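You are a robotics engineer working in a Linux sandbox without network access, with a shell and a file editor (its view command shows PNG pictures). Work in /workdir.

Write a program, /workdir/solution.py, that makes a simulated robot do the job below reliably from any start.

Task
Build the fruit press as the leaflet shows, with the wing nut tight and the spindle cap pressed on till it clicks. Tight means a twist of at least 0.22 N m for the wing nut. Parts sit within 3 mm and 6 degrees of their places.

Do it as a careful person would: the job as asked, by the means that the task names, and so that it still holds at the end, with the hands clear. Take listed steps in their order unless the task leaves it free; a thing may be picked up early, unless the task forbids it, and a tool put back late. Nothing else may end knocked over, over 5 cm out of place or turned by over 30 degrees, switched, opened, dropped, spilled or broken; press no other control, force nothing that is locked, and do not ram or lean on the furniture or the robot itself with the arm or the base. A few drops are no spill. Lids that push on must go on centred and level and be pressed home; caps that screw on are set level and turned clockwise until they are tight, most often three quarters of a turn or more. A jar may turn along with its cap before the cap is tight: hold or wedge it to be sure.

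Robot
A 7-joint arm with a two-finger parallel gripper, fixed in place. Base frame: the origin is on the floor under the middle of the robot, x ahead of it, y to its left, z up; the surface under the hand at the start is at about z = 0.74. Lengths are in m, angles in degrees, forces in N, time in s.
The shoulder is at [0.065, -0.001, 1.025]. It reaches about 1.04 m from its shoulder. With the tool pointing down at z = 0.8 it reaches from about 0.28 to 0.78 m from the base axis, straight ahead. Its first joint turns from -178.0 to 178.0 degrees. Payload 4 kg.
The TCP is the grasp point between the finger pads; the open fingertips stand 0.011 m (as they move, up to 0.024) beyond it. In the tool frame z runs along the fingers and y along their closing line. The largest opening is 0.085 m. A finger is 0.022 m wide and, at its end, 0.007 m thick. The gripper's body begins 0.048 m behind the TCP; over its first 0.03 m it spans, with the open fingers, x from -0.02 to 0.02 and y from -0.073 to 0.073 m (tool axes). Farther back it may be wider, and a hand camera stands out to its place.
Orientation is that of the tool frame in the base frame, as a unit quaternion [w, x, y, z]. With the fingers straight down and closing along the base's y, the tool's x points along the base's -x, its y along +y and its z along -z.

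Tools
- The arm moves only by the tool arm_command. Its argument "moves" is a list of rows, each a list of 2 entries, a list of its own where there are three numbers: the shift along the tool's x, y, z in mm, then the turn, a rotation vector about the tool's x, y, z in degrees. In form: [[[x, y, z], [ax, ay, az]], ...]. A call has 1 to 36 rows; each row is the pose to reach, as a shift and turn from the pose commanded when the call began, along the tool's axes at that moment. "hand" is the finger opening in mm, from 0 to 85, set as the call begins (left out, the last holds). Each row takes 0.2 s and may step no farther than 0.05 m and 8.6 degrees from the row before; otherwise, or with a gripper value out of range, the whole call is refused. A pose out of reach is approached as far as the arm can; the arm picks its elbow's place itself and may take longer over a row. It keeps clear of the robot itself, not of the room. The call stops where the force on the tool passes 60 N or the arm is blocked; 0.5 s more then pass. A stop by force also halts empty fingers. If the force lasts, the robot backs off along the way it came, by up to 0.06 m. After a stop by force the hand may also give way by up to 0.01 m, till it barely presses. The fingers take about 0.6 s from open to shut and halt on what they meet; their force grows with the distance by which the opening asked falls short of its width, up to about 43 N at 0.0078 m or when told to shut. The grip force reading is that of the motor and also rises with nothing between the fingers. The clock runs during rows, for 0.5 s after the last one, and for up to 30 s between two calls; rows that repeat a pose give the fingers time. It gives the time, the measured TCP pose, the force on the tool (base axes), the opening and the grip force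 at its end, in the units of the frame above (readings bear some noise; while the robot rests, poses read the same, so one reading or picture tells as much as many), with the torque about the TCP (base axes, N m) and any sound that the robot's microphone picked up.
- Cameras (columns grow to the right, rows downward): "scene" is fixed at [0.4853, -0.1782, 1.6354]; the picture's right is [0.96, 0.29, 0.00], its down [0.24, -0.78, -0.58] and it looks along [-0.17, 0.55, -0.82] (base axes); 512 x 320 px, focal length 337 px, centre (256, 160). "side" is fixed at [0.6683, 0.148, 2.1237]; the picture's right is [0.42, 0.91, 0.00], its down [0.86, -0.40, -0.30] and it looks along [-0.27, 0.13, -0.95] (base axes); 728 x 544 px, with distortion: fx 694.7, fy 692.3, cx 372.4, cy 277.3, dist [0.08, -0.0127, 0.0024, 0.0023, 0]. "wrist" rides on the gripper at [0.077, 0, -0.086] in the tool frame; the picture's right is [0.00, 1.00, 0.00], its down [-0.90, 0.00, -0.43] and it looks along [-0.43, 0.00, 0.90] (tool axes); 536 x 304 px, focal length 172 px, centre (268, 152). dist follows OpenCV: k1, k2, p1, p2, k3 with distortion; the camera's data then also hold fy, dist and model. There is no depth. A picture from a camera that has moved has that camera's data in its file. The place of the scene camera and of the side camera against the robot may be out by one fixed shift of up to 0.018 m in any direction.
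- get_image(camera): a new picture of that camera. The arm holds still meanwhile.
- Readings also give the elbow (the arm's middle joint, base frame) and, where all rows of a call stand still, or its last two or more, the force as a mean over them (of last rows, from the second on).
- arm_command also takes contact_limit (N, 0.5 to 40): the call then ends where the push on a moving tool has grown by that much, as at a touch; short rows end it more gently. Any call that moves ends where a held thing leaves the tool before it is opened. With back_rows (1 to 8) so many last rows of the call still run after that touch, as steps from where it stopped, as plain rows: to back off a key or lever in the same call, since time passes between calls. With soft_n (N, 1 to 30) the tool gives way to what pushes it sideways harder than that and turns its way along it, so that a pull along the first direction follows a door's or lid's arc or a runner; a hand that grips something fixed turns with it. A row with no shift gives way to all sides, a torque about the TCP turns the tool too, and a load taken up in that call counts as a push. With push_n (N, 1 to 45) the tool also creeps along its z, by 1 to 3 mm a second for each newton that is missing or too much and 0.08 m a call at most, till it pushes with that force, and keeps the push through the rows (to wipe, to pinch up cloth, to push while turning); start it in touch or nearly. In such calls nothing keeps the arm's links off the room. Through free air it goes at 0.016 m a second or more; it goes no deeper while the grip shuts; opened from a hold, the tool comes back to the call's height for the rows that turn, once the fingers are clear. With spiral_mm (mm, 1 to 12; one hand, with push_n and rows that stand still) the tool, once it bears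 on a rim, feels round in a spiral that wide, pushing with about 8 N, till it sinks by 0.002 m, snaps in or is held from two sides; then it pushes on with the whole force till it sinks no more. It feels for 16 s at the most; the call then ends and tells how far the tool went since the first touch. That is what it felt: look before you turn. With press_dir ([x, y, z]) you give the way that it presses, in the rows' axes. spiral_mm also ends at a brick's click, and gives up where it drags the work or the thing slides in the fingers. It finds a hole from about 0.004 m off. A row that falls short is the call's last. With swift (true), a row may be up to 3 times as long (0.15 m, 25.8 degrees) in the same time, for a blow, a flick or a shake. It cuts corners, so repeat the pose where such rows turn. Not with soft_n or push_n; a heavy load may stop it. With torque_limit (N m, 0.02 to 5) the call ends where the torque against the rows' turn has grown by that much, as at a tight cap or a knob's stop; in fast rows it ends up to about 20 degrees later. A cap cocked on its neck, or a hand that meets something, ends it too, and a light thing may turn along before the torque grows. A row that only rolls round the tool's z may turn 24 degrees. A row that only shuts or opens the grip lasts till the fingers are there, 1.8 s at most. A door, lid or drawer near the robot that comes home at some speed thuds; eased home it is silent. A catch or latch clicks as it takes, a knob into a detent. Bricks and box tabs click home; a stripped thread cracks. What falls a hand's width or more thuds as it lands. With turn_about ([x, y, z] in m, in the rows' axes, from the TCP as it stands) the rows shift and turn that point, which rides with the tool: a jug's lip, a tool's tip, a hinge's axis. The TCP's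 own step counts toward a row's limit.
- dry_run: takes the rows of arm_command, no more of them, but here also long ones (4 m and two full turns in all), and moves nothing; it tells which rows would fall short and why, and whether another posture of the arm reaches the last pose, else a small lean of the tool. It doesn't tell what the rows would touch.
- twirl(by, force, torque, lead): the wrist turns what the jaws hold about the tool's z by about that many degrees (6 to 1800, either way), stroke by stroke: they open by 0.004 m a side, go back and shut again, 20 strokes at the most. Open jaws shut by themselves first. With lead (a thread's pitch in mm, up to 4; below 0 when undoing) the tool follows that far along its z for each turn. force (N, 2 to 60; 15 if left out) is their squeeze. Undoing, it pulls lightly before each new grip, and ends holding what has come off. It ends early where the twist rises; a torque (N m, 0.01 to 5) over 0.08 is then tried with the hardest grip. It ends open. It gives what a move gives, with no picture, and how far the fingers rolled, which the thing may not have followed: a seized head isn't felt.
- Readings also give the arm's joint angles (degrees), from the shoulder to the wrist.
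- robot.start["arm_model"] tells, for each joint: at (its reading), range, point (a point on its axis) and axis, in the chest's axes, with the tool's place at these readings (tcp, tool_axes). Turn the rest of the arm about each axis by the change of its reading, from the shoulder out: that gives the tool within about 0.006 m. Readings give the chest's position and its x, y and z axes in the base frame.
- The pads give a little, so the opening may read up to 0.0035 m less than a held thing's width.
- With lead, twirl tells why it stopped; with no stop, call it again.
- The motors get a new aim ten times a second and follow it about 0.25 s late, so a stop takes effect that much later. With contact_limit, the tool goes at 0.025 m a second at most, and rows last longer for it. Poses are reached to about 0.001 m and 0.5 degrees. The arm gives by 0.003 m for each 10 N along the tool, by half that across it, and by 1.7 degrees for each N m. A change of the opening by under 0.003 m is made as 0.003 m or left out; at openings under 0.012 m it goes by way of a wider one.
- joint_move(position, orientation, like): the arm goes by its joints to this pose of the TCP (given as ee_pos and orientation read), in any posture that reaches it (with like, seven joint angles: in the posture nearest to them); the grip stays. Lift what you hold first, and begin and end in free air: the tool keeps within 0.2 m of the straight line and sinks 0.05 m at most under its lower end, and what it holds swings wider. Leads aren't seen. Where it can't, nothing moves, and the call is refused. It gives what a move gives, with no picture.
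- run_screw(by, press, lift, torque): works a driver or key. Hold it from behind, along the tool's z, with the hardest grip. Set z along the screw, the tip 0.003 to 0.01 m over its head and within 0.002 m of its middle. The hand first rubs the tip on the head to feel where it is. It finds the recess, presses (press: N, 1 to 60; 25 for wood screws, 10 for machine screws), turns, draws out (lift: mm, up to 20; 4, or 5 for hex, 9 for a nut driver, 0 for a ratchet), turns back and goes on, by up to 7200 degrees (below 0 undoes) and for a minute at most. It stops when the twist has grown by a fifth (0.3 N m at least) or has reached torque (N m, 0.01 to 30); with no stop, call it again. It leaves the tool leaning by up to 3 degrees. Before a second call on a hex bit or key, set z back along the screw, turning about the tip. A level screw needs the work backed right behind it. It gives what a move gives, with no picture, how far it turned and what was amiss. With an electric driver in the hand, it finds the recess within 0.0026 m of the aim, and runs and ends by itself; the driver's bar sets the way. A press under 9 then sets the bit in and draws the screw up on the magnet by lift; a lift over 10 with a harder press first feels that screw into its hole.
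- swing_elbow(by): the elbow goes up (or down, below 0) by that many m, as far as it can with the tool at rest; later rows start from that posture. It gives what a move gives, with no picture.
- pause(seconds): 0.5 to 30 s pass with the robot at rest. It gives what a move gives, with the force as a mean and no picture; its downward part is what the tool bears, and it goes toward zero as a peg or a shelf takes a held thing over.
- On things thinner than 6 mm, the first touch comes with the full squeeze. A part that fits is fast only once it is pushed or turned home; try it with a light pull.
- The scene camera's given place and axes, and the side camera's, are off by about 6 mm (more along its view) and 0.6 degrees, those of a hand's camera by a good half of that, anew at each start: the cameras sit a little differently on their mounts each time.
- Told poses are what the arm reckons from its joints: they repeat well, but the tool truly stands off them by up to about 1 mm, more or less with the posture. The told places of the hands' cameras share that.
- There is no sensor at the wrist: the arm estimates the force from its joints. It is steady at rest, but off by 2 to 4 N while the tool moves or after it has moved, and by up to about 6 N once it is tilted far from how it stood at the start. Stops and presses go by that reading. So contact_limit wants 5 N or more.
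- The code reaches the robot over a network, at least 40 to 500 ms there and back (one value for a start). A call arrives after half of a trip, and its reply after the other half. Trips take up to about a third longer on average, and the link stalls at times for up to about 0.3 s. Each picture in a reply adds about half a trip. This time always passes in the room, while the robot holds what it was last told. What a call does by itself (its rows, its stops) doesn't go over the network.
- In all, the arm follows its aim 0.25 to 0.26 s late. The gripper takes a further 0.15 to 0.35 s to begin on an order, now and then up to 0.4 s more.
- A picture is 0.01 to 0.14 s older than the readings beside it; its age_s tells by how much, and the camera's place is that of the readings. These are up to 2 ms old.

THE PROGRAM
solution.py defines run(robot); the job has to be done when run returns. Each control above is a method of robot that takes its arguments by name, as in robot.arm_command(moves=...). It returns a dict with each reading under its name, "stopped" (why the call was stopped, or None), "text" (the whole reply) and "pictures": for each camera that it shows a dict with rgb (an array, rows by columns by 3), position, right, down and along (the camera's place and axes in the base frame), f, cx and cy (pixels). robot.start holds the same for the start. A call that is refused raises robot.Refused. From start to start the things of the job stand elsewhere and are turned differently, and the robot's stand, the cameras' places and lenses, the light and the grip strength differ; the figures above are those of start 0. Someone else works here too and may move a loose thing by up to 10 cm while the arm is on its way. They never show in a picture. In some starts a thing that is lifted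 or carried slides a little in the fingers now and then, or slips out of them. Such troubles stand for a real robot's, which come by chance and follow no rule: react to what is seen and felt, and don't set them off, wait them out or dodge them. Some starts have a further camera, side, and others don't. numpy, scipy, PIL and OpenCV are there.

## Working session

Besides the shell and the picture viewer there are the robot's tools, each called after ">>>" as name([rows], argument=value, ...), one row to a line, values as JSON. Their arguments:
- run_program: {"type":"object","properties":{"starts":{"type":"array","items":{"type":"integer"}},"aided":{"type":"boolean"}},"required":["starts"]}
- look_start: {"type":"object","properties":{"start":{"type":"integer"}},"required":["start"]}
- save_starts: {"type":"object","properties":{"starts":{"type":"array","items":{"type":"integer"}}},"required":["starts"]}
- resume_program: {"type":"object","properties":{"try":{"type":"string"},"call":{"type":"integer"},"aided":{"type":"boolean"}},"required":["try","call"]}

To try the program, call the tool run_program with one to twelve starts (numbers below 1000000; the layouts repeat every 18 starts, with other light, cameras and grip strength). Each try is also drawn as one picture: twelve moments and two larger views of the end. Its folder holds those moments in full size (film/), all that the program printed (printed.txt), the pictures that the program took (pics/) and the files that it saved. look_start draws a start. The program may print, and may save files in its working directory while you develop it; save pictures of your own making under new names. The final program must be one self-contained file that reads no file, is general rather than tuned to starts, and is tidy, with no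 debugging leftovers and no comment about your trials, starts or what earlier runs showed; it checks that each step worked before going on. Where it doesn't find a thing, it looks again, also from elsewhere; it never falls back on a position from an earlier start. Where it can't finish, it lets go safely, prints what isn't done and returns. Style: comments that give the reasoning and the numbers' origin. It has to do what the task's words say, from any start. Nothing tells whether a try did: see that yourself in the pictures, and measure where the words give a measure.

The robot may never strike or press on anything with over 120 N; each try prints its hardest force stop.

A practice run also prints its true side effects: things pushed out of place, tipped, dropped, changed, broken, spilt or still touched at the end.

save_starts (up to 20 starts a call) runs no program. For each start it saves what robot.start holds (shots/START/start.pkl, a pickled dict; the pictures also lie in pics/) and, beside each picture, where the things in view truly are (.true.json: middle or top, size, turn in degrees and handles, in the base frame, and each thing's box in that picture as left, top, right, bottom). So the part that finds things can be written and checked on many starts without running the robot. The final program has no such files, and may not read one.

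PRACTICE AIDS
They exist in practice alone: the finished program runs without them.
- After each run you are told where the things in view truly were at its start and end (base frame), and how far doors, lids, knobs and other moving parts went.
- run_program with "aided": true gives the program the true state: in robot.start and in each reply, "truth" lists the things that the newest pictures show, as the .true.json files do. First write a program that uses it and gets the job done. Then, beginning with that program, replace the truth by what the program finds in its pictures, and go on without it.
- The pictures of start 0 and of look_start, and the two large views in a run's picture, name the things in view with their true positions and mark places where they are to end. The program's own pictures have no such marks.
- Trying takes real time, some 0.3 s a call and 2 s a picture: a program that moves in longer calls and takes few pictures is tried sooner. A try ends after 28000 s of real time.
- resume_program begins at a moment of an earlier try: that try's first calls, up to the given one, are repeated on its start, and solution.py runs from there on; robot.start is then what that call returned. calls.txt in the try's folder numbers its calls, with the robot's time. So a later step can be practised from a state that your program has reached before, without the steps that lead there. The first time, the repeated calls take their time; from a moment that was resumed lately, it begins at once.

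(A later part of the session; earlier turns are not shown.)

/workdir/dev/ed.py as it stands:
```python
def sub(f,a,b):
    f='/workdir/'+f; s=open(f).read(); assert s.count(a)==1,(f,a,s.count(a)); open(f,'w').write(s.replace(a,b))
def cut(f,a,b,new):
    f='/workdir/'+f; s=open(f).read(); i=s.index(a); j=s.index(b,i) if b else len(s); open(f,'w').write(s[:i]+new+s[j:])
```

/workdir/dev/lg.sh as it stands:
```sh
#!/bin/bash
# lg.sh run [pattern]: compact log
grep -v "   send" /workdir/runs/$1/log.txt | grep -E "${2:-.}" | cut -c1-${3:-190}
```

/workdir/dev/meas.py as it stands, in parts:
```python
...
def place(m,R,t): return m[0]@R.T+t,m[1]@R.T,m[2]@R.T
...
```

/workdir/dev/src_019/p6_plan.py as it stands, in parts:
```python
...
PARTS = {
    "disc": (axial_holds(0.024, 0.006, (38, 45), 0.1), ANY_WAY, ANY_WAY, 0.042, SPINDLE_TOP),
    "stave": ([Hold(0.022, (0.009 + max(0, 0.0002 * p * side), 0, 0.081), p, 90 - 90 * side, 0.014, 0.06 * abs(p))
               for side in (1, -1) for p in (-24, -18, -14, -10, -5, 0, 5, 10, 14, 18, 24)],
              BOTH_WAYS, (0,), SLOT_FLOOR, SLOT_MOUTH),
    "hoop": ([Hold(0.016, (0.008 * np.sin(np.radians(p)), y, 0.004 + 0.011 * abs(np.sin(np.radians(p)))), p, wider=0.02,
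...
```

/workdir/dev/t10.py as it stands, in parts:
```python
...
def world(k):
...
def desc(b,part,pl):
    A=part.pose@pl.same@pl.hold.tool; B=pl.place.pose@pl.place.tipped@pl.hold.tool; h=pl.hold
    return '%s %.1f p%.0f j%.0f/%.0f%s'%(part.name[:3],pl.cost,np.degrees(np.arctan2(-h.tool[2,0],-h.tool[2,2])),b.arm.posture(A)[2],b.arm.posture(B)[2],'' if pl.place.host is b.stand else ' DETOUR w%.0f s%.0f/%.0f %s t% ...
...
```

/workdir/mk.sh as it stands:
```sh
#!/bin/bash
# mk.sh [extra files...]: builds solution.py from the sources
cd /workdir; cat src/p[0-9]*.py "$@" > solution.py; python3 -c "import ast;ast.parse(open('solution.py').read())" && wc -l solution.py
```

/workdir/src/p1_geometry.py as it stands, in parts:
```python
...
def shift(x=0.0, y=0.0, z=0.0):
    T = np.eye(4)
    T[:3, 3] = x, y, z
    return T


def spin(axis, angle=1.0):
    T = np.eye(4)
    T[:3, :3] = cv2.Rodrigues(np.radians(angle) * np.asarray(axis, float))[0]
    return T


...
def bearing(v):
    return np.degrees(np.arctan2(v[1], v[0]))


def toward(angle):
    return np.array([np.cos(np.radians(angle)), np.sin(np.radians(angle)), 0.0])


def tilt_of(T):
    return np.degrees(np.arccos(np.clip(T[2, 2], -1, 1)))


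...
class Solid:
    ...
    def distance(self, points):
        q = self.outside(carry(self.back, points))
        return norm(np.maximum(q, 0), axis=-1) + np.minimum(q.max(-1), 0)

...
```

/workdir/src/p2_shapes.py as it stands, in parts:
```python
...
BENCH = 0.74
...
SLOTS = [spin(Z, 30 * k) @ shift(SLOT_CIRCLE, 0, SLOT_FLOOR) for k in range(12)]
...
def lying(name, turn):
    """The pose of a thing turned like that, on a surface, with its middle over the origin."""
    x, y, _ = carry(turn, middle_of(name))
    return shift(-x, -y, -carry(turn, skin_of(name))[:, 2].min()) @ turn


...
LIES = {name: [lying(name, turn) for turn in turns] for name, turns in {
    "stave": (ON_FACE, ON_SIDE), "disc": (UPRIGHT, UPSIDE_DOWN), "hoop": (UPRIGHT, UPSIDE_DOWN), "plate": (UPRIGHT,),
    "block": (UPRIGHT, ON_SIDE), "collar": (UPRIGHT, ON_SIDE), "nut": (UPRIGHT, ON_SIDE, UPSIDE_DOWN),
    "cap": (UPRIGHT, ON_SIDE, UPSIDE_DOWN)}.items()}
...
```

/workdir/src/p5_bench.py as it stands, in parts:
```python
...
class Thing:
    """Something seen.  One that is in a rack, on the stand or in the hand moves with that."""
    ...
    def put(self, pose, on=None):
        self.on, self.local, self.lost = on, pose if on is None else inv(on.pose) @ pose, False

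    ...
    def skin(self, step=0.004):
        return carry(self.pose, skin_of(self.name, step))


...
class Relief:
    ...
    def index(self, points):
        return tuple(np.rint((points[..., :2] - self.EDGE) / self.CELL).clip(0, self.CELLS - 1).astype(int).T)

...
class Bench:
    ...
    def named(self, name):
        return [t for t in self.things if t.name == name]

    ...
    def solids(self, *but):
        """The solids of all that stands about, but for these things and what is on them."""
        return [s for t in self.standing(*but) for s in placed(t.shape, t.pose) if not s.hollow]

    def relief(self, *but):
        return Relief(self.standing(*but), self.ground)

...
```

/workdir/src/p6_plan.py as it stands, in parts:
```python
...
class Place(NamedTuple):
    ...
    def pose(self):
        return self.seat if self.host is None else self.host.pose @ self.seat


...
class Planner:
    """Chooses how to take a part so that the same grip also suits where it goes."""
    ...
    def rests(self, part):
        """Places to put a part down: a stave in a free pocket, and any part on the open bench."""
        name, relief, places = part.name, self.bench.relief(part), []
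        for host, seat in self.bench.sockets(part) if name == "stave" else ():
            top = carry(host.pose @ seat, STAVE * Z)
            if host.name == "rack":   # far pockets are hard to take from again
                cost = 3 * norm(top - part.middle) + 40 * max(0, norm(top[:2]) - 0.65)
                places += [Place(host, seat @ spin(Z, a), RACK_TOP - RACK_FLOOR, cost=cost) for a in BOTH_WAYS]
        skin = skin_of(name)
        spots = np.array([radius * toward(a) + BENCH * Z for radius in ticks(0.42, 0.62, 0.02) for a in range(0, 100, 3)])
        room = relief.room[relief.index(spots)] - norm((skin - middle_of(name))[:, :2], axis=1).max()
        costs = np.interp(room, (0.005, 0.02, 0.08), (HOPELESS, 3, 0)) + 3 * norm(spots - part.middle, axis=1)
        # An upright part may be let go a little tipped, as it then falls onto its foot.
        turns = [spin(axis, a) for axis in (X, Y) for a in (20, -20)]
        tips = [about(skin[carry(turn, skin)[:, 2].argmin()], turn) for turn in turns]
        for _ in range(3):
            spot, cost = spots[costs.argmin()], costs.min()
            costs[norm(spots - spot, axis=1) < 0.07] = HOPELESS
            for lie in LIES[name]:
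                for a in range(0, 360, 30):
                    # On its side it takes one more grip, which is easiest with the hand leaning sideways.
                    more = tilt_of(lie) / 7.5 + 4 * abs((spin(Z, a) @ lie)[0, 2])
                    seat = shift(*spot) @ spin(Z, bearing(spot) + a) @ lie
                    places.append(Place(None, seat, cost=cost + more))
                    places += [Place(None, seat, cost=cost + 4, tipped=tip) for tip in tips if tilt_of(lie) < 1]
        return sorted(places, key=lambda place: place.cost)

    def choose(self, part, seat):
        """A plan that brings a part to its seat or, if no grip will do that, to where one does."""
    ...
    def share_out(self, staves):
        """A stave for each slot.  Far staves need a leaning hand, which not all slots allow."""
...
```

```bash
cd /workdir/dev; cat > t23.py <<'EOF'
from t10 import *
rng=np.random.default_rng(int(sys.argv[1]))
names=sys.argv[3].split(',')
for it in range(int(sys.argv[2])):
    k=rng.integers(18); b=world(k); pl=Planner(b); name=names[it%len(names)]
    for n in ('nut','cap'): b.things.append(Thing(n,shift(0.3,0.25,0.74)))
    staves=pl.share_out(b.named('stave')) if 0 else b.named('stave')
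    n=rng.integers(12) if name=='stave' else 0 if name=='disc' else 12
    for s,seat in list(zip(staves,SLOTS))[:n]: s.put(b.stand.pose@seat,b.stand)
    part=staves[n] if name=='stave' else b.named(name)[0]; seat=SLOTS[n] if name=='stave' else shift(z=PARTS[name].low)
    lies=LIES[name][(name!='stave'):] if name!='plate' else [lying('plate',spin(X,118))]
    while 1:
        li=rng.integers(len(lies)); p=rng.uniform(0.4,0.75)*toward(rng.uniform(10,90))+BENCH*Z
        part.put(shift(*p)@spin(Z,rng.uniform(0,360))@lies[li])
        if b.relief(part).room[b.relief(part).index(p)]>0.0 and min(s.distance(part.skin()).min() for s in b.solids(part))>0.003: break
    out=[]; t=time.time(); gap=min(s.distance(part.skin()).min() for s in b.solids(part)); rad=abs(part.pose[:3,2]@toward(bearing(p)))
    try:
        for _ in range(4):
            q=pl.choose(part,seat); out.append(desc(b,part,q)); part.put(q.place.pose,q.place.host)
            if part.on is b.stand: break
    except Stuck as e: out.append('STUCK')
    print(k,name,'lie',li,'r%.2f rad%.1f gap%.0f'%(norm(p[:2]),rad,gap*1e3),round(time.time()-t),'s',' | '.join(out),flush=True)
EOF
python3 t23.py 1 16 stave > /tmp/a.txt & python3 t23.py 2 14 cap,nut,collar,block,plate,hoop,disc; wait; cat /tmp/a.txt
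```

```text
15 cap lie 0 r0.50 rad0.7 gap26 6 s cap 8.7 p-60 j-39/-149 DETOUR w21 s30/40 bench t20 | cap 1.0 p0 j99/93
6 nut lie 1 r0.65 rad0.0 gap24 7 s nut 22.3 p-130 j-47/147 DETOUR w58 s50/40 bench t90 | nut 5.2 p-50 j33/151 DETOUR w58 s40/50 bench t0 | nut 1.1 p0 j25/25
10 collar lie 0 r0.63 rad0.0 gap4 12 s col 8.3 p-50 j51/150 DETOUR w32 s40/50 bench t0 | col 1.3 p0 j148/140
4 block lie 0 r0.55 rad1.0 gap61 3 s blo 5.9 p-60 j-5/-149 DETOUR w80 s30/60 bench t0 | blo 2.6 p0 j-6/83
3 plate lie 0 r0.71 rad0.6 gap6 14 s pla 15.9 p100 j137/26 DETOUR w24 s23/80 bench t20 | pla 2.8 p38 j42/69
11 hoop lie 0 r0.72 rad0.0 gap14 12 s STUCK
12 disc lie 0 r0.54 rad0.0 gap10 42 s dis 35.2 p-180 j7/-6 DETOUR w24 s0/0 bench t180 | dis 34.7 p-180 j54/54 DETOUR w24 s0/0 bench t180 | dis 34.7 p-180 j54/54 DETOUR w24 s0/0 bench t180 | dis 34.7 p-180 j54/54 DETOUR w24 s0/0 bench t180
1 cap lie 0 r0.69 rad0.8 gap5 3 s STUCK
16 nut lie 0 r0.56 rad0.1 gap20 4 s nut 6.2 p40 j-143/-24 DETOUR w58 s50/40 bench t0 | nut 1.1 p0 j145/138
11 collar lie 0 r0.73 rad0.7 gap17 8 s col 19.7 p-80 j28/-146 DETOUR w32 s18/60 bench t20 | col 1.3 p0 j83/80
9 block lie 0 r0.53 rad0.8 gap4 2 s STUCK
15 plate lie 0 r0.74 rad0.8 gap105 10 s pla 15.3 p-100 j-17/-148 DETOUR w24 s33/80 bench t20 | pla 2.7 p38 j47/52
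2 hoop lie 0 r0.72 rad0.0 gap18 46 s hoo 32.1 p-180 j81/86 DETOUR w16 s0/0 bench t180 | hoo 30.6 p-180 j119/119 DETOUR w16 s0/0 bench t180 | hoo 30.6 p-180 j119/119 DETOUR w16 s0/0 bench t180 | hoo 30.6 p-180 j119/119 DETOUR w16 s0/0 bench t180
4 disc lie 0 r0.74 rad0.0 gap40 38 s dis 35.1 p-180 j148/144 DETOUR w24 s0/0 bench t180 | dis 34.5 p-180 j144/144 DETOUR w24 s0/0 bench t180 | dis 34.5 p-180 j144/144 DETOUR w24 s0/0 bench t180 | dis 34.5 p-180 j144/144 DETOUR w24 s0/0 bench t180
8 stave lie 1 r0.55 rad0.9 gap5 3 s STUCK
11 stave lie 0 r0.74 rad0.6 gap14 8 s sta 21.0 p60 j-95/-140 DETOUR w22 s30/30 bench t90 | sta 5.3 p45 j-148/42 DETOUR w22 s45/45 rack t0 | sta 1.9 p-5 j-36/-12
17 stave lie 1 r0.58 rad0.3 gap11 9 s sta 4.2 p50 j133/39 DETOUR w10 s40/50 rack t0 | sta 1.9 p0 j16/130
9 stave lie 0 r0.69 rad0.7 gap28 5 s sta 17.6 p90 j43/86 DETOUR w22 s0/0 bench t90 | sta 5.8 p45 j-149/57
12 stave lie 1 r0.64 rad0.6 gap11 7 s sta 2.9 p-50 j55/140 DETOUR w10 s40/50 rack t0 | sta 1.9 p-5 j-45/-10
0 stave lie 0 r0.46 rad0.3 gap24 6 s sta 7.5 p70 j-143/19 DETOUR w22 s20/70 rack t0 | sta 1.8 p0 j132/41
0 stave lie 0 r0.55 rad0.9 gap8 0 s sta 8.1 p-55 j18/-151
13 stave lie 1 r0.62 rad0.7 gap10 6 s sta 3.2 p-50 j45/137 DETOUR w10 s40/50 rack t0 | sta 1.8 p0 j-27/14
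17 stave lie 1 r0.75 rad0.9 gap60 5 s sta 5.1 p60 j-76/13 DETOUR w10 s30/60 rack t0 | sta 3.0 p-5 j24/-15
3 stave lie 1 r0.53 rad0.3 gap41 8 s sta 3.5 p50 j143/42 DETOUR w10 s40/50 rack t0 | sta 1.8 p0 j149/51
2 stave lie 1 r0.56 rad0.0 gap49 8 s sta 3.2 p40 j145/53 DETOUR w10 s50/40 rack t0 | sta 1.8 p0 j18/74
6 stave lie 0 r0.47 rad0.7 gap11 4 s sta 13.2 p55 j-161/19 DETOUR w22 s35/55 rack t0 | sta 0.6 p-5 j-48/-7
1 stave lie 1 r0.74 rad0.2 gap31 9 s sta 5.1 p-60 j75/144 DETOUR w10 s30/60 rack t0 | sta 1.7 p0 j143/89
7 stave lie 1 r0.51 rad0.9 gap20 7 s sta 8.6 p-70 j14/-128 DETOUR w10 s20/70 rack t0 | sta 2.0 p0 j-11/108
17 stave lie 1 r0.53 rad0.6 gap5 7 s sta 9.2 p-60 j28/145 DETOUR w10 s30/60 rack t0 | sta 1.9 p0 j-30/-131
0 stave lie 0 r0.74 rad0.6 gap16 0 s sta 4.1 p45 j124/-52
```

```bash
cd /workdir; ./mk.sh dev/hook.py
```

```text
1944 solution.py
```

>>> run_program(starts=[0,8], aided=true)

```text
start 0: the program ran to its end; ended at 1399 s after 598 calls; force stops 0; side effects: none; picture: runs/022_start0/film.png
truly, at the start (base frame, m): press stand middle [0.337, 0.479, 0.847], turned -45.0 degrees; drain disc middle [0.146, 0.418, 0.752], turned -35.0 degrees; pressing plate middle [0.551, 0.105, 0.782], turned -156.0 degrees; basket hoop middle [0.061, 0.736, 0.748], turned -133.0 degrees; pressing block middle [0.426, 0.34, 0.75], turned -136.0 degrees; thrust collar middle [0.205, 0.57, 0.745], turned -10.0 degrees; oak stave middle [0.22, 0.682, 0.793], turned -53.0 degrees; oak stave middle [0.491, 0.283, 0.793], turned -45.0 degrees; oak stave middle [0.115, 0.602, 0.793], turned -53.0 degrees; oak stave middle [0.397, 0.19, 0.793], turned -45.0 degrees; oak stave middle [0.522, 0.314, 0.793], turned -45.0 degrees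; oak stave middle [0.15, 0.629, 0.793], turned -53.0 degrees; oak stave middle [0.428, 0.221, 0.793], turned -45.0 degrees; oak stave middle [0.045, 0.549, 0.793], turned -53.0 degrees; oak stave middle [0.185, 0.656, 0.793], turned -53.0 degrees; oak stave middle [0.459, 0.252, 0.793], turned -45.0 degrees
truly, at the end (base frame, m): press stand middle [0.337, 0.479, 0.847], turned -45.0 degrees; drain disc middle [0.346, 0.489, 0.794], turned -80.0 degrees; pressing plate middle [0.346, 0.488, 0.848], turned -66.0 degrees; basket hoop middle [0.347, 0.487, 0.872], turned -161.0 degrees; pressing block middle [0.346, 0.488, 0.901], turned -45.0 degrees; thrust collar middle [0.346, 0.488, 0.916], turned -22.0 degrees; oak stave middle [0.387, 0.529, 0.829], turned -46.0 degrees; oak stave middle [0.402, 0.473, 0.829], turned -105.0 degrees; oak stave middle [0.305, 0.529, 0.829], turned -134.0 degrees; oak stave middle [0.331, 0.432, 0.829], turned -14.0 degrees; oak stave middle [0.403, 0.503, 0.829], turned -75.0 degrees; oak stave middle [0.331, 0.544, 0.829], turned 15.0 degrees; oak stave middle [0.361, 0.432, 0.829], turned 15.0 degrees; oak stave middle [0.29, 0.473, 0.829], turned -75.0 degrees; oak stave middle [0.361, 0.544, 0.829], turned -14.0 degrees; oak stave middle [0.387, 0.447, 0.829], turned -136.0 degrees
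Stopped, as the cap is not where it should be.  Not fitted: cap
t 1399

start 8: the program ran to its end; ended at 724 s after 359 calls; force stops 0; side effects: none; picture: runs/022_start8/film.png
truly, at the start (base frame, m): press stand middle [0.378, 0.497, 0.847], turned -50.0 degrees; drain disc middle [0.155, 0.439, 0.752], turned -39.0 degrees; pressing plate middle [0.511, 0.043, 0.782], turned 143.0 degrees; basket hoop middle [-0.014, 0.733, 0.748], turned -12.0 degrees; pressing block middle [0.309, 0.31, 0.75], turned -12.0 degrees; thrust collar middle [0.201, 0.537, 0.745], turned 38.0 degrees; oak stave middle [0.207, 0.697, 0.793], turned -38.0 degrees; oak stave middle [0.656, 0.303, 0.793], turned -56.0 degrees; oak stave middle [0.125, 0.593, 0.793], turned -38.0 degrees; oak stave middle [0.547, 0.228, 0.793], turned -56.0 degrees; oak stave middle [0.692, 0.327, 0.793], turned -56.0 degrees; oak stave middle [0.152, 0.628, 0.793], turned -38.0 degrees; oak stave middle [0.583, 0.253, 0.793], turned -56.0 degrees; oak stave middle [0.071, 0.524, 0.793], turned -38.0 degrees; oak stave middle [0.18, 0.662, 0.793], turned -38.0 degrees; oak stave middle [0.619, 0.278, 0.793], turned -56.0 degrees
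truly, at the end (base frame, m): press stand middle [0.378, 0.497, 0.847], turned -50.0 degrees; drain disc middle [0.388, 0.506, 0.794], turned -29.0 degrees; pressing plate middle [0.388, 0.505, 0.848], turned -147.0 degrees; basket hoop middle [0.387, 0.505, 0.872], turned -46.0 degrees; pressing block middle [0.389, 0.505, 0.901], turned -50.0 degrees; thrust collar middle [0.388, 0.505, 0.916], turned 33.0 degrees; oak stave middle [0.378, 0.562, 0.829], turned -170.0 degrees; oak stave middle [0.432, 0.543, 0.829], turned -50.0 degrees; oak stave middle [0.333, 0.525, 0.829], turned -110.0 degrees; oak stave middle [0.425, 0.461, 0.829], turned -141.0 degrees; oak stave middle [0.368, 0.451, 0.829], turned -20.0 degrees; oak stave middle [0.351, 0.55, 0.829], turned 40.0 degrees; oak stave middle [0.443, 0.486, 0.829], turned -110.0 degrees; oak stave middle [0.343, 0.468, 0.829], turned -50.0 degrees; oak stave middle [0.408, 0.56, 0.829], turned -20.0 degrees; oak stave middle [0.445, 0.515, 0.829], turned -80.0 degrees
The fruit press is built.
t 724
```

```bash
cd /workdir; dev/lg.sh 022_start0 "PLAN|TROUBLE|FIND|guesses|SEATED|WAYOUT" 230 | tail -70; echo; dev/lg.sh 022_start8 "PLAN|TROUBLE|FIND|guesses|UNSEATED|WAYOUT" 200
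```

```text
188 381.9 SEATED stave ([-0.3, -0.0, 0.0], [-0.0, -0.0, -0.1])
188 381.9 SEATED stave ([-0.1, 0.1, 0.0], [-0.0, -0.0, -0.0])
188 381.9 SEATED stave ([-0.7, 0.0, 0.0], [-0.0, -0.0, 0.2])
188 381.9 SEATED stave ([0.5, 0.4, 0.0], [-0.0, 0.0, -0.1])
188 381.9 SEATED stave ([0.4, 0.0, 0.0], [-0.0, 0.0, 0.3])
188 381.9 SEATED stave ([-0.2, 0.1, 0.0], [-0.0, 0.0, 0.1])
188 381.9 SEATED stave ([0.2, 0.1, 0.0], [0.0, 0.0, -0.0])
188 381.9 SEATED stave ([-0.2, -0.0, 0.0], [0.0, 0.0, 0.1])
188 381.9 SEATED stave ([0.5, -1.2, 0.0], [0.0, 0.0, -0.0])
188 381.9 SEATED stave ([-0.6, -0.3, 0.0], [0.0, -0.0, 0.2])
188 381.9 SEATED stave ([-0.0, 0.3, 0.0], [0.0, -0.0, 0.1])
188 381.9 SEATED stave ([-0.1, -0.4, -0.0], [0.0, -0.0, -0.1])
188 381.9 PLAN hoop cost 2.6 pitch 28 w 16 slant 28 [0.062 0.736 0.748] -> stand [0.347 0.488 0.864] tilt 0 2.0s
203 413.1 SEATED hoop ([0.4, 0.1, 0.5], [-0.0, -0.0, 150.0])
203 413.1 PLAN plate cost 2.7 pitch 38 w 24 slant 38 [0.551 0.105 0.782] -> stand [0.347 0.487 0.806] tilt 0 0.8s
215 447.1 SEATED plate ([-0.4, 0.0, -0.5], [0.0, -0.0, -150.0])
215 447.1 PLAN block cost 3.0 pitch -5 w 32 slant 5 [0.426 0.34  0.75 ] -> stand [0.347 0.488 0.891] tilt 0 0.3s
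227 473.4 SEATED block ([0.3, -0.2, -1.0], [-0.0, -0.0, -0.0])
227 473.4 PLAN collar cost 1.5 pitch 0 w 32 slant 0 [0.205 0.57  0.745] -> stand [0.347 0.488 0.911] tilt 0 1.1s
239 496.4 SEATED collar ([0.4, -0.1, -0.7], [-0.0, -0.0, 0.0])
239 496.4 PLAN nut cost 2.4 pitch 0 w 24 slant 0 [0.301 0.259 0.753] -> stand [0.347 0.488 0.931] tilt 0 0.1s
245 511.1 TROUBLE Slipped a part has slipped
246 512.4 FIND nut ... [0.3385 0.4199 0.9573] 0 
254 528.3  guesses 0.24 [248, 250, 252, 254] [0.338 0.42  0.74 ] [(0.73, [0.329, 0.372, 0.753], 0, None), (0.73, [0.329, 0.372, 0.753], 0, None)] 7s
262 551.3  guesses 0.09 [256, 258, 260, 262] [0.329 0.372 0.753] [(0.72, [0.329, 0.372, 0.753], 0, None), (0.71, [0.329, 0.372, 0.753], 0, None)] 8s
262 551.3 FIND nut FOUND [0.3292 0.3719 0.7534] 0 (None, None)
262 551.3 PLAN nut cost 3.6 pitch 30 w 58 slant 30 [0.329 0.372 0.753] -> bench [0.327 0.294 0.74 ] tilt 0 3.5s
272 579.5 PLAN nut cost 1.1 pitch 0 w 24 slant 0 [0.327 0.294 0.753] -> stand [0.347 0.488 0.931] tilt 0 0.1s
359 756.3 SEATED nut ([-0.7, -0.9, -0.0], [0.0, -0.0, -105.6])
359 756.3 PLAN cap cost 1.1 pitch 0 w 21 slant 0 [0.65  0.281 0.75 ] -> stand [0.347 0.488 0.946] tilt 0 0.6s
365 771.1 TROUBLE Slipped a part has slipped
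366 772.6 FIND cap ... [0.4373 0.4242 0.8934] 0 
374 786.2  guesses 0.24 [368, 370, 372, 374] [0.437 0.424 0.74 ] [(0.86, [0.426, 0.381, 0.75], 180, None), (0.86, [0.426, 0.381, 0.75], 180, None)] 6s
382 808.3  guesses 0.09 [376, 378, 380, 382] [0.426 0.381 0.75 ] [(0.89, [0.426, 0.381, 0.75], 180, None), (0.89, [0.426, 0.381, 0.75], 180, None)] 7s
382 808.3 FIND cap FOUND [0.4261 0.3808 0.75  ] 180 (None, None)
382 808.3 PLAN cap cost 26.1 pitch -170 w 21 slant 10 [0.426 0.381 0.75 ] -> bench [0.327 0.294 0.76 ] tilt 180 15.3s
392 851.2 PLAN cap cost 25.0 pitch -180 w 21 slant 0 [0.327 0.294 0.75 ] -> bench [0.327 0.294 0.76 ] tilt 180 10.9s
402 876.9 PLAN cap cost 25.1 pitch -180 w 21 slant 0 [0.327 0.294 0.75 ] -> bench [0.327 0.294 0.76 ] tilt 180 11.5s
412 901.8 PLAN cap cost 25.1 pitch -180 w 21 slant 0 [0.327 0.294 0.75 ] -> bench [0.327 0.294 0.76 ] tilt 180 11.2s
422 926.9 PLAN cap cost 25.1 pitch -180 w 21 slant 0 [0.327 0.294 0.75 ] -> bench [0.327 0.294 0.76 ] tilt 180 10.9s
424 939.8 TROUBLE Missed the cap is not where it should be
424 939.8 FIND cap ... [0.327  0.2944 0.75  ] 180 
432 954.1  guesses 0.24 [426, 428, 430, 432] [0.327 0.294 0.74 ] [(0.82, [0.334, 0.296, 0.75], 180, None), (0.82, [0.334, 0.296, 0.75], 180, None)] 5s
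440 974.3  guesses 0.09 [434, 436, 438, 440] [0.334 0.296 0.75 ] [(0.83, [0.334, 0.296, 0.75], 180, None), (0.82, [0.335, 0.296, 0.75], 180, None)] 6s
440 974.3 FIND cap FOUND [0.3344 0.2959 0.75  ] 180 (None, None)
440 974.3 PLAN cap cost 25.1 pitch -180 w 21 slant 0 [0.334 0.296 0.75 ] -> bench [0.327 0.294 0.76 ] tilt 180 12.0s
450 1006.6 PLAN cap cost 25.1 pitch -180 w 21 slant 0 [0.327 0.294 0.75 ] -> bench [0.327 0.294 0.76 ] tilt 180 10.9s
460 1031.6 PLAN cap cost 25.1 pitch -180 w 21 slant 0 [0.327 0.294 0.75 ] -> bench [0.327 0.294 0.76 ] tilt 180 11.2s
470 1056.8 PLAN cap cost 25.1 pitch -180 w 21 slant 0 [0.327 0.294 0.75 ] -> bench [0.327 0.294 0.76 ] tilt 180 11.9s
480 1083.0 PLAN cap cost 25.1 pitch -180 w 21 slant 0 [0.327 0.294 0.75 ] -> bench [0.327 0.294 0.76 ] tilt 180 11.3s
490 1108.3 PLAN cap cost 25.1 pitch -180 w 21 slant 0 [0.327 0.294 0.75 ] -> bench [0.327 0.294 0.76 ] tilt 180 11.8s
500 1134.3 PLAN cap cost 25.0 pitch -180 w 21 slant 0 [0.327 0.294 0.75 ] -> bench [0.327 0.294 0.76 ] tilt 180 11.8s
510 1160.3 PLAN cap cost 25.0 pitch -180 w 21 slant 0 [0.327 0.294 0.75 ] -> bench [0.327 0.294 0.76 ] tilt 180 11.5s
512 1173.8 TROUBLE Missed the cap is not where it should be
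512 1173.8 FIND cap ... [0.327  0.2944 0.75  ] 180 
520 1188.2  guesses 0.24 [514, 516, 518, 520] [0.327 0.294 0.74 ] [(0.78, [0.334, 0.297, 0.75], 180, None), (0.78, [0.334, 0.297, 0.75], 180, None)] 6s
528 1209.0  guesses 0.09 [522, 524, 526, 528] [0.334 0.297 0.75 ] [(0.86, [0.335, 0.297, 0.75], 180, None), (0.86, [0.335, 0.297, 0.75], 180, None)] 6s
528 1209.0 FIND cap FOUND [0.3347 0.2967 0.75  ] 180 (None, None)
528 1209.0 PLAN cap cost 25.1 pitch -180 w 21 slant 0 [0.335 0.297 0.75 ] -> bench [0.327 0.294 0.76 ] tilt 180 11.4s
538 1240.5 PLAN cap cost 25.0 pitch -180 w 21 slant 0 [0.327 0.294 0.75 ] -> bench [0.327 0.294 0.76 ] tilt 180 11.2s
548 1266.2 PLAN cap cost 25.0 pitch -180 w 21 slant 0 [0.327 0.294 0.75 ] -> bench [0.327 0.294 0.76 ] tilt 180 10.7s
558 1291.0 PLAN cap cost 25.0 pitch -180 w 21 slant 0 [0.327 0.294 0.75 ] -> bench [0.327 0.294 0.76 ] tilt 180 10.7s
560 1303.6 TROUBLE Missed the cap is not where it should be
560 1303.6 FIND cap ... [0.327  0.2944 0.75  ] 180 
568 1317.9  guesses 0.24 [562, 564, 566, 568] [0.327 0.294 0.74 ] [(0.79, [0.333, 0.296, 0.75], 180, None), (0.78, [0.333, 0.296, 0.75], 180, None)] 6s
576 1338.8  guesses 0.09 [570, 572, 574, 576] [0.333 0.296 0.75 ] [(0.83, [0.334, 0.296, 0.75], 180, None), (0.82, [0.333, 0.296, 0.75], 180, None)] 6s
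576 1338.8 FIND cap FOUND [0.3335 0.2962 0.75  ] 180 (None, None)
576 1338.8 PLAN cap cost 25.0 pitch -180 w 21 slant 0 [0.334 0.296 0.75 ] -> bench [0.327 0.294 0.76 ] tilt 180 11.3s
586 1370.4 PLAN cap cost 25.0 pitch -180 w 21 slant 0 [0.327 0.294 0.75 ] -> bench [0.327 0.294 0.76 ] tilt 180 11.2s
596 1395.7 TROUBLE Stuck the cap is not where it should be

 18  28.5 PLAN disc cost 5.5 pitch 38 w 24 slant 38 [0.155 0.437 0.752] -> stand [0.388 0.505 0.782] tilt 0 0.6s
 31  90.5 PLAN stave cost 0.5 pitch 0 w 22 slant 0 [0.546 0.227 0.794] -> stand [0.425 0.46  0.782] tilt 0 0.4s
 42 113.7 PLAN stave cost 1.9 pitch 0 w 22 slant 0 [0.582 0.253 0.794] -> stand [0.442 0.485 0.782] tilt 0 0.4s
 56 136.4 PLAN stave cost 1.7 pitch 0 w 22 slant 0 [0.619 0.277 0.794] -> stand [0.445 0.515 0.782] tilt 0 0.3s
 70 157.3 PLAN stave cost 1.7 pitch 0 w 22 slant 0 [0.655 0.302 0.794] -> stand [0.433 0.542 0.782] tilt 0 0.3s
 81 176.5 PLAN stave cost 1.7 pitch 0 w 22 slant 0 [0.187 0.671 0.794] -> stand [0.408 0.56  0.782] tilt 0 0.4s
 83 180.0 TROUBLE Missed the stave has moved
 83 180.0 PLAN stave cost 1.7 pitch 0 w 22 slant 0 [0.18  0.662 0.794] -> stand [0.408 0.56  0.782] tilt 0 0.3s
 94 196.9 PLAN stave cost 2.1 pitch -5 w 22 slant 5 [0.207 0.696 0.794] -> stand [0.378 0.563 0.782] tilt 0 0.3s
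105 217.1 PLAN stave cost 1.9 pitch 0 w 22 slant 0 [0.153 0.627 0.794] -> stand [0.351 0.55  0.782] tilt 0 0.3s
116 237.9 PLAN stave cost 1.8 pitch 0 w 22 slant 0 [0.125 0.593 0.794] -> stand [0.334 0.526 0.782] tilt 0 0.3s
127 257.7 PLAN stave cost 1.7 pitch 0 w 22 slant 0 [0.098 0.558 0.794] -> stand [0.331 0.496 0.782] tilt 0 0.3s
138 276.7 PLAN stave cost 1.9 pitch -5 w 22 slant 5 [0.07  0.524 0.794] -> stand [0.343 0.469 0.782] tilt 0 0.3s
149 297.4 PLAN stave cost 1.7 pitch -5 w 22 slant 5 [0.692 0.327 0.794] -> stand [0.368 0.45  0.782] tilt 0 0.2s
160 317.2 PLAN stave cost 1.8 pitch -5 w 22 slant 5 [0.51  0.202 0.794] -> stand [0.398 0.448 0.782] tilt 0 0.3s
179 351.0 PLAN hoop cost 2.6 pitch -28 w 16 slant 28 [-0.015  0.732  0.748] -> stand [0.388 0.505 0.864] tilt 0 2.0s
194 382.2 PLAN plate cost 2.7 pitch 38 w 24 slant 38 [0.511 0.041 0.782] -> stand [0.387 0.505 0.806] tilt 0 0.7s
206 416.3 PLAN block cost 2.4 pitch 0 w 32 slant 0 [0.308 0.308 0.75 ] -> stand [0.388 0.505 0.891] tilt 0 0.2s
218 439.0 PLAN collar cost 1.5 pitch 0 w 32 slant 0 [0.2   0.535 0.745] -> stand [0.388 0.505 0.911] tilt 0 0.9s
224 449.4 TROUBLE Slipped a part has slipped
225 450.7 FIND collar ... [0.1996 0.5353 0.7747] 0 
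234 465.1  guesses 0.24 [228, 230, 232, 234] [0.2   0.535 0.74 ] [(0.78, [0.203, 0.539, 0.745], 0, None), (0.76, [0.203, 0.539, 0.744], 179, None)] 6s
242 485.9  guesses 0.09 [236, 238, 240, 242] [0.203 0.539 0.745] [(0.77, [0.203, 0.539, 0.745], 0, None), (0.74, [0.203, 0.539, 0.745], 179, None)] 8s
242 485.9 FIND collar FOUND [0.2031 0.5391 0.745 ] 0 (None, ([0.203, 0.54, 0.745], 41.0, 0, [0.74, 0.75]))
242 485.9 PLAN collar cost 1.5 pitch 0 w 32 slant 0 [0.203 0.539 0.745] -> stand [0.388 0.505 0.911] tilt 0 0.9s
254 513.8 PLAN nut cost 1.8 pitch 0 w 24 slant 0 [0.188 0.344 0.753] -> stand [0.388 0.505 0.931] tilt 0 0.1s
344 694.9 PLAN cap cost 1.3 pitch 0 w 21 slant 0 [0.454 0.379 0.75 ] -> stand [0.388 0.505 0.946] tilt 0 1.0s
```

View /workdir/runs/022_start0/film.png

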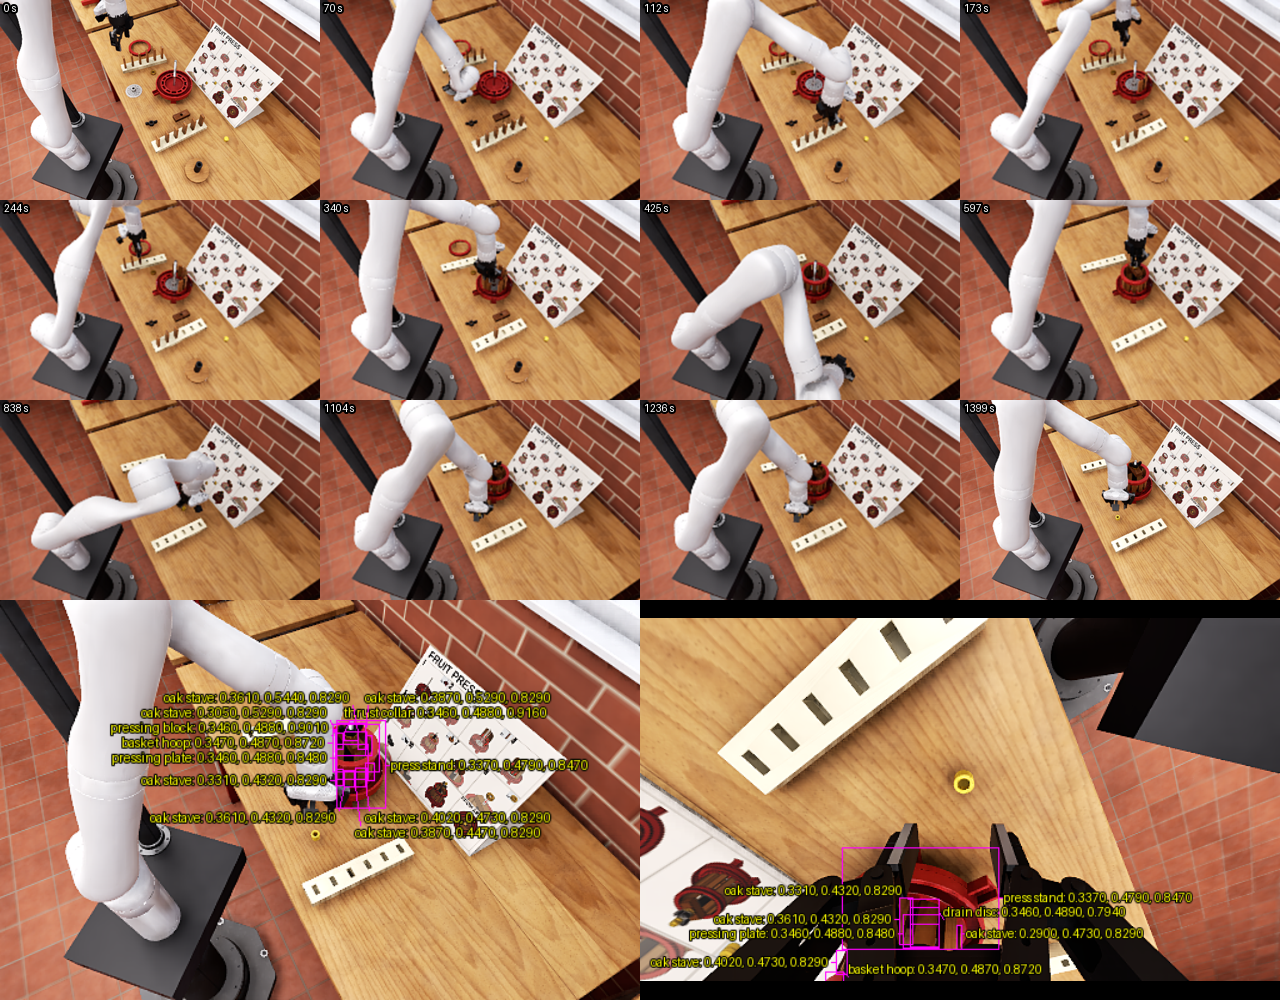

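```bash
cd /workdir/dev; python3 - <<'EOF'
from ed import *
f='src/p6_plan.py'
sub(f,'''            for lie in LIES[name]:
                for a in range(0, 360, 30):''','''            for lie in lies:
                for a in range(0, 360, 30):''')
sub(f,'''        # An upright part may be let go''','''        lies = [lie @ spin(Z, a) for lie in LIES[name] for a in PARTS[name].turns if a == 0 or a % 90 == 0 and abs(lie[2, 2]) < 0.5]
        # An upright part may be let go''')
EOF
sed -i "s/lies=LIES\[name\]\[(name!='stave'):\]/lies=LIES[name][-1:]/" t23.py; python3 t23.py 3 6 cap & python3 t23.py 4 6 nut; wait; cd ..; ./mk.sh dev/hook.py
```

```text
14 cap lie 0 r0.48 rad0.0 gap6 15 s cap 17.6 p-140 j-21/-149 DETOUR w21 s40/50 bench t90 | cap 9.2 p60 j135/-23 DETOUR w21 s30/40 bench t20 | cap 1.0 p0 j144/139
13 nut lie 0 r0.57 rad0.0 gap3 21 s nut 30.2 p-150 j54/39 DETOUR w7 s30/30 bench t180 | nut 26.1 p-180 j115/115 DETOUR w24 s0/0 bench t180 | nut 26.1 p-180 j115/115 DETOUR w24 s0/0 bench t180 | nut 26.1 p-180 j115/115 DETOUR w24 s0/0 bench t180
16 nut lie 0 r0.52 rad0.0 gap23 8 s nut 24.4 p-150 j-43/-151 DETOUR w58 s30/60 bench t90 | nut 7.7 p-50 j-36/-148 DETOUR w58 s40/50 bench t0 | nut 1.2 p0 j-5/-12
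1 cap lie 0 r0.43 rad0.0 gap32 17 s cap 18.2 p-140 j26/148 DETOUR w21 s40/50 bench t90 | cap 12.3 p70 j-126/15 DETOUR w21 s20/50 bench t20 | cap 1.0 p0 j84/80
10 nut lie 0 r0.73 rad0.0 gap35 8 s nut 22.7 p130 j-126/-36 DETOUR w58 s50/40 bench t90 | nut 6.1 p50 j-144/-31 DETOUR w58 s40/50 bench t0 | nut 1.1 p0 j148/140
11 nut lie 0 r0.73 rad0.0 gap14 11 s nut 30.4 p160 j112/124 DETOUR w58 s20/20 bench t180 | nut 21.1 p130 j-150/-33 DETOUR w58 s50/40 bench t90 | nut 5.6 p40 j-150/-20 DETOUR w58 s50/40 bench t0 | nut 1.1 p0 j144/140
4 cap lie 0 r0.66 rad0.0 gap59 15 s cap 17.8 p-140 j-53/-147 DETOUR w21 s40/50 bench t90 | cap 7.7 p60 j133/30 DETOUR w21 s30/40 bench t20 | cap 1.0 p0 j144/143
2 nut lie 0 r0.47 rad0.0 gap31 13 s nut 25.5 p170 j103/102 DETOUR w24 s10/10 bench t180 | nut 22.7 p-150 j-3/152 DETOUR w58 s30/60 bench t90 | nut 9.7 p-70 j54/142 DETOUR w58 s20/50 bench t20 | nut 1.1 p0 j26/20
2 cap lie 0 r0.58 rad0.0 gap24 17 s cap 17.6 p-140 j-28/143 DETOUR w21 s40/50 bench t90 | cap 8.5 p60 j-131/-37 DETOUR w21 s30/40 bench t20 | cap 1.0 p0 j116/110
8 nut lie 0 r0.46 rad0.0 gap38 8 s nut 22.1 p-130 j19/140 DETOUR w58 s50/40 bench t90 | nut 8.8 p60 j-133/-23 DETOUR w58 s30/40 bench t20 | nut 1.1 p0 j56/58
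3 cap lie 0 r0.73 rad0.0 gap64 15 s cap 17.9 p130 j120/-33 DETOUR w21 s50/40 bench t90 | cap 8.0 p-60 j40/150 DETOUR w21 s30/40 bench t20 | cap 1.0 p0 j130/130
13 cap lie 0 r0.64 rad0.0 gap33 18 s cap 19.5 p130 j134/-33 DETOUR w21 s50/40 bench t90 | cap 10.2 p-60 j40/147 DETOUR w21 s30/40 bench t20 | cap 1.1 p0 j115/121
1945 solution.py
```

```bash
cd /workdir/dev; python3 - <<'EOF'
from ed import *
f='src/p6_plan.py'
sub(f,'''                    # On its side it takes one more grip, which is easiest with the hand leaning sideways.
                    more = tilt_of(lie) / 7.5 + 4 * abs((spin(Z, a) @ lie)[0, 2])
''','''                    # Each quarter turn takes one more grip, which is easiest with the hand leaning sideways.
                    outward = abs((spin(Z, a) @ lie)[0])
                    more = tilt_of(lie) / 7.5 + 4 * outward[1 if lie[2, 2] < -0.5 else 2]
''')
EOF
cd ..; ./mk.sh dev/hook.py; for r in 022_start0 022_start8; do ls -l --time-style=full-iso runs/$r | cut -c30-; ls -lt --time-style=full-iso runs/$r/pics | sed -n '2p;$p' | cut -c30-; done
```

```text
1946 solution.py

053 1970-01-01 00:00:00.000000000 +0000 calls.txt
096 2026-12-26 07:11:53.191685516 +0000 film
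829 1970-01-01 00:00:00.000000000 +0000 film.png
622 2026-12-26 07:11:07.021101044 +0000 log.txt
288 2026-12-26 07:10:58.821979250 +0000 pics
 71 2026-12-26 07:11:07.018521432 +0000 printed.txt
362 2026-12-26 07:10:58.855683224 +0000 rec.pkl
151 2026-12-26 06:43:07.350060301 +0000 solution.py
96 1970-01-01 00:00:00.000000000 +0000 000_scene.json
33 1970-01-01 00:00:00.000000000 +0000 646_wrist.png

303 1970-01-01 00:00:00.000000000 +0000 calls.txt
096 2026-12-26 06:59:04.843653108 +0000 film
326 1970-01-01 00:00:00.000000000 +0000 film.png
160 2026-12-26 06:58:23.498150160 +0000 log.txt
288 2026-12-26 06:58:20.909819479 +0000 pics
 32 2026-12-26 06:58:23.495427158 +0000 printed.txt
015 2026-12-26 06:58:20.939651256 +0000 rec.pkl
151 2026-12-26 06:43:08.288138982 +0000 solution.py
98 1970-01-01 00:00:00.000000000 +0000 000_scene.json
15 1970-01-01 00:00:00.000000000 +0000 400_wrist.png
```

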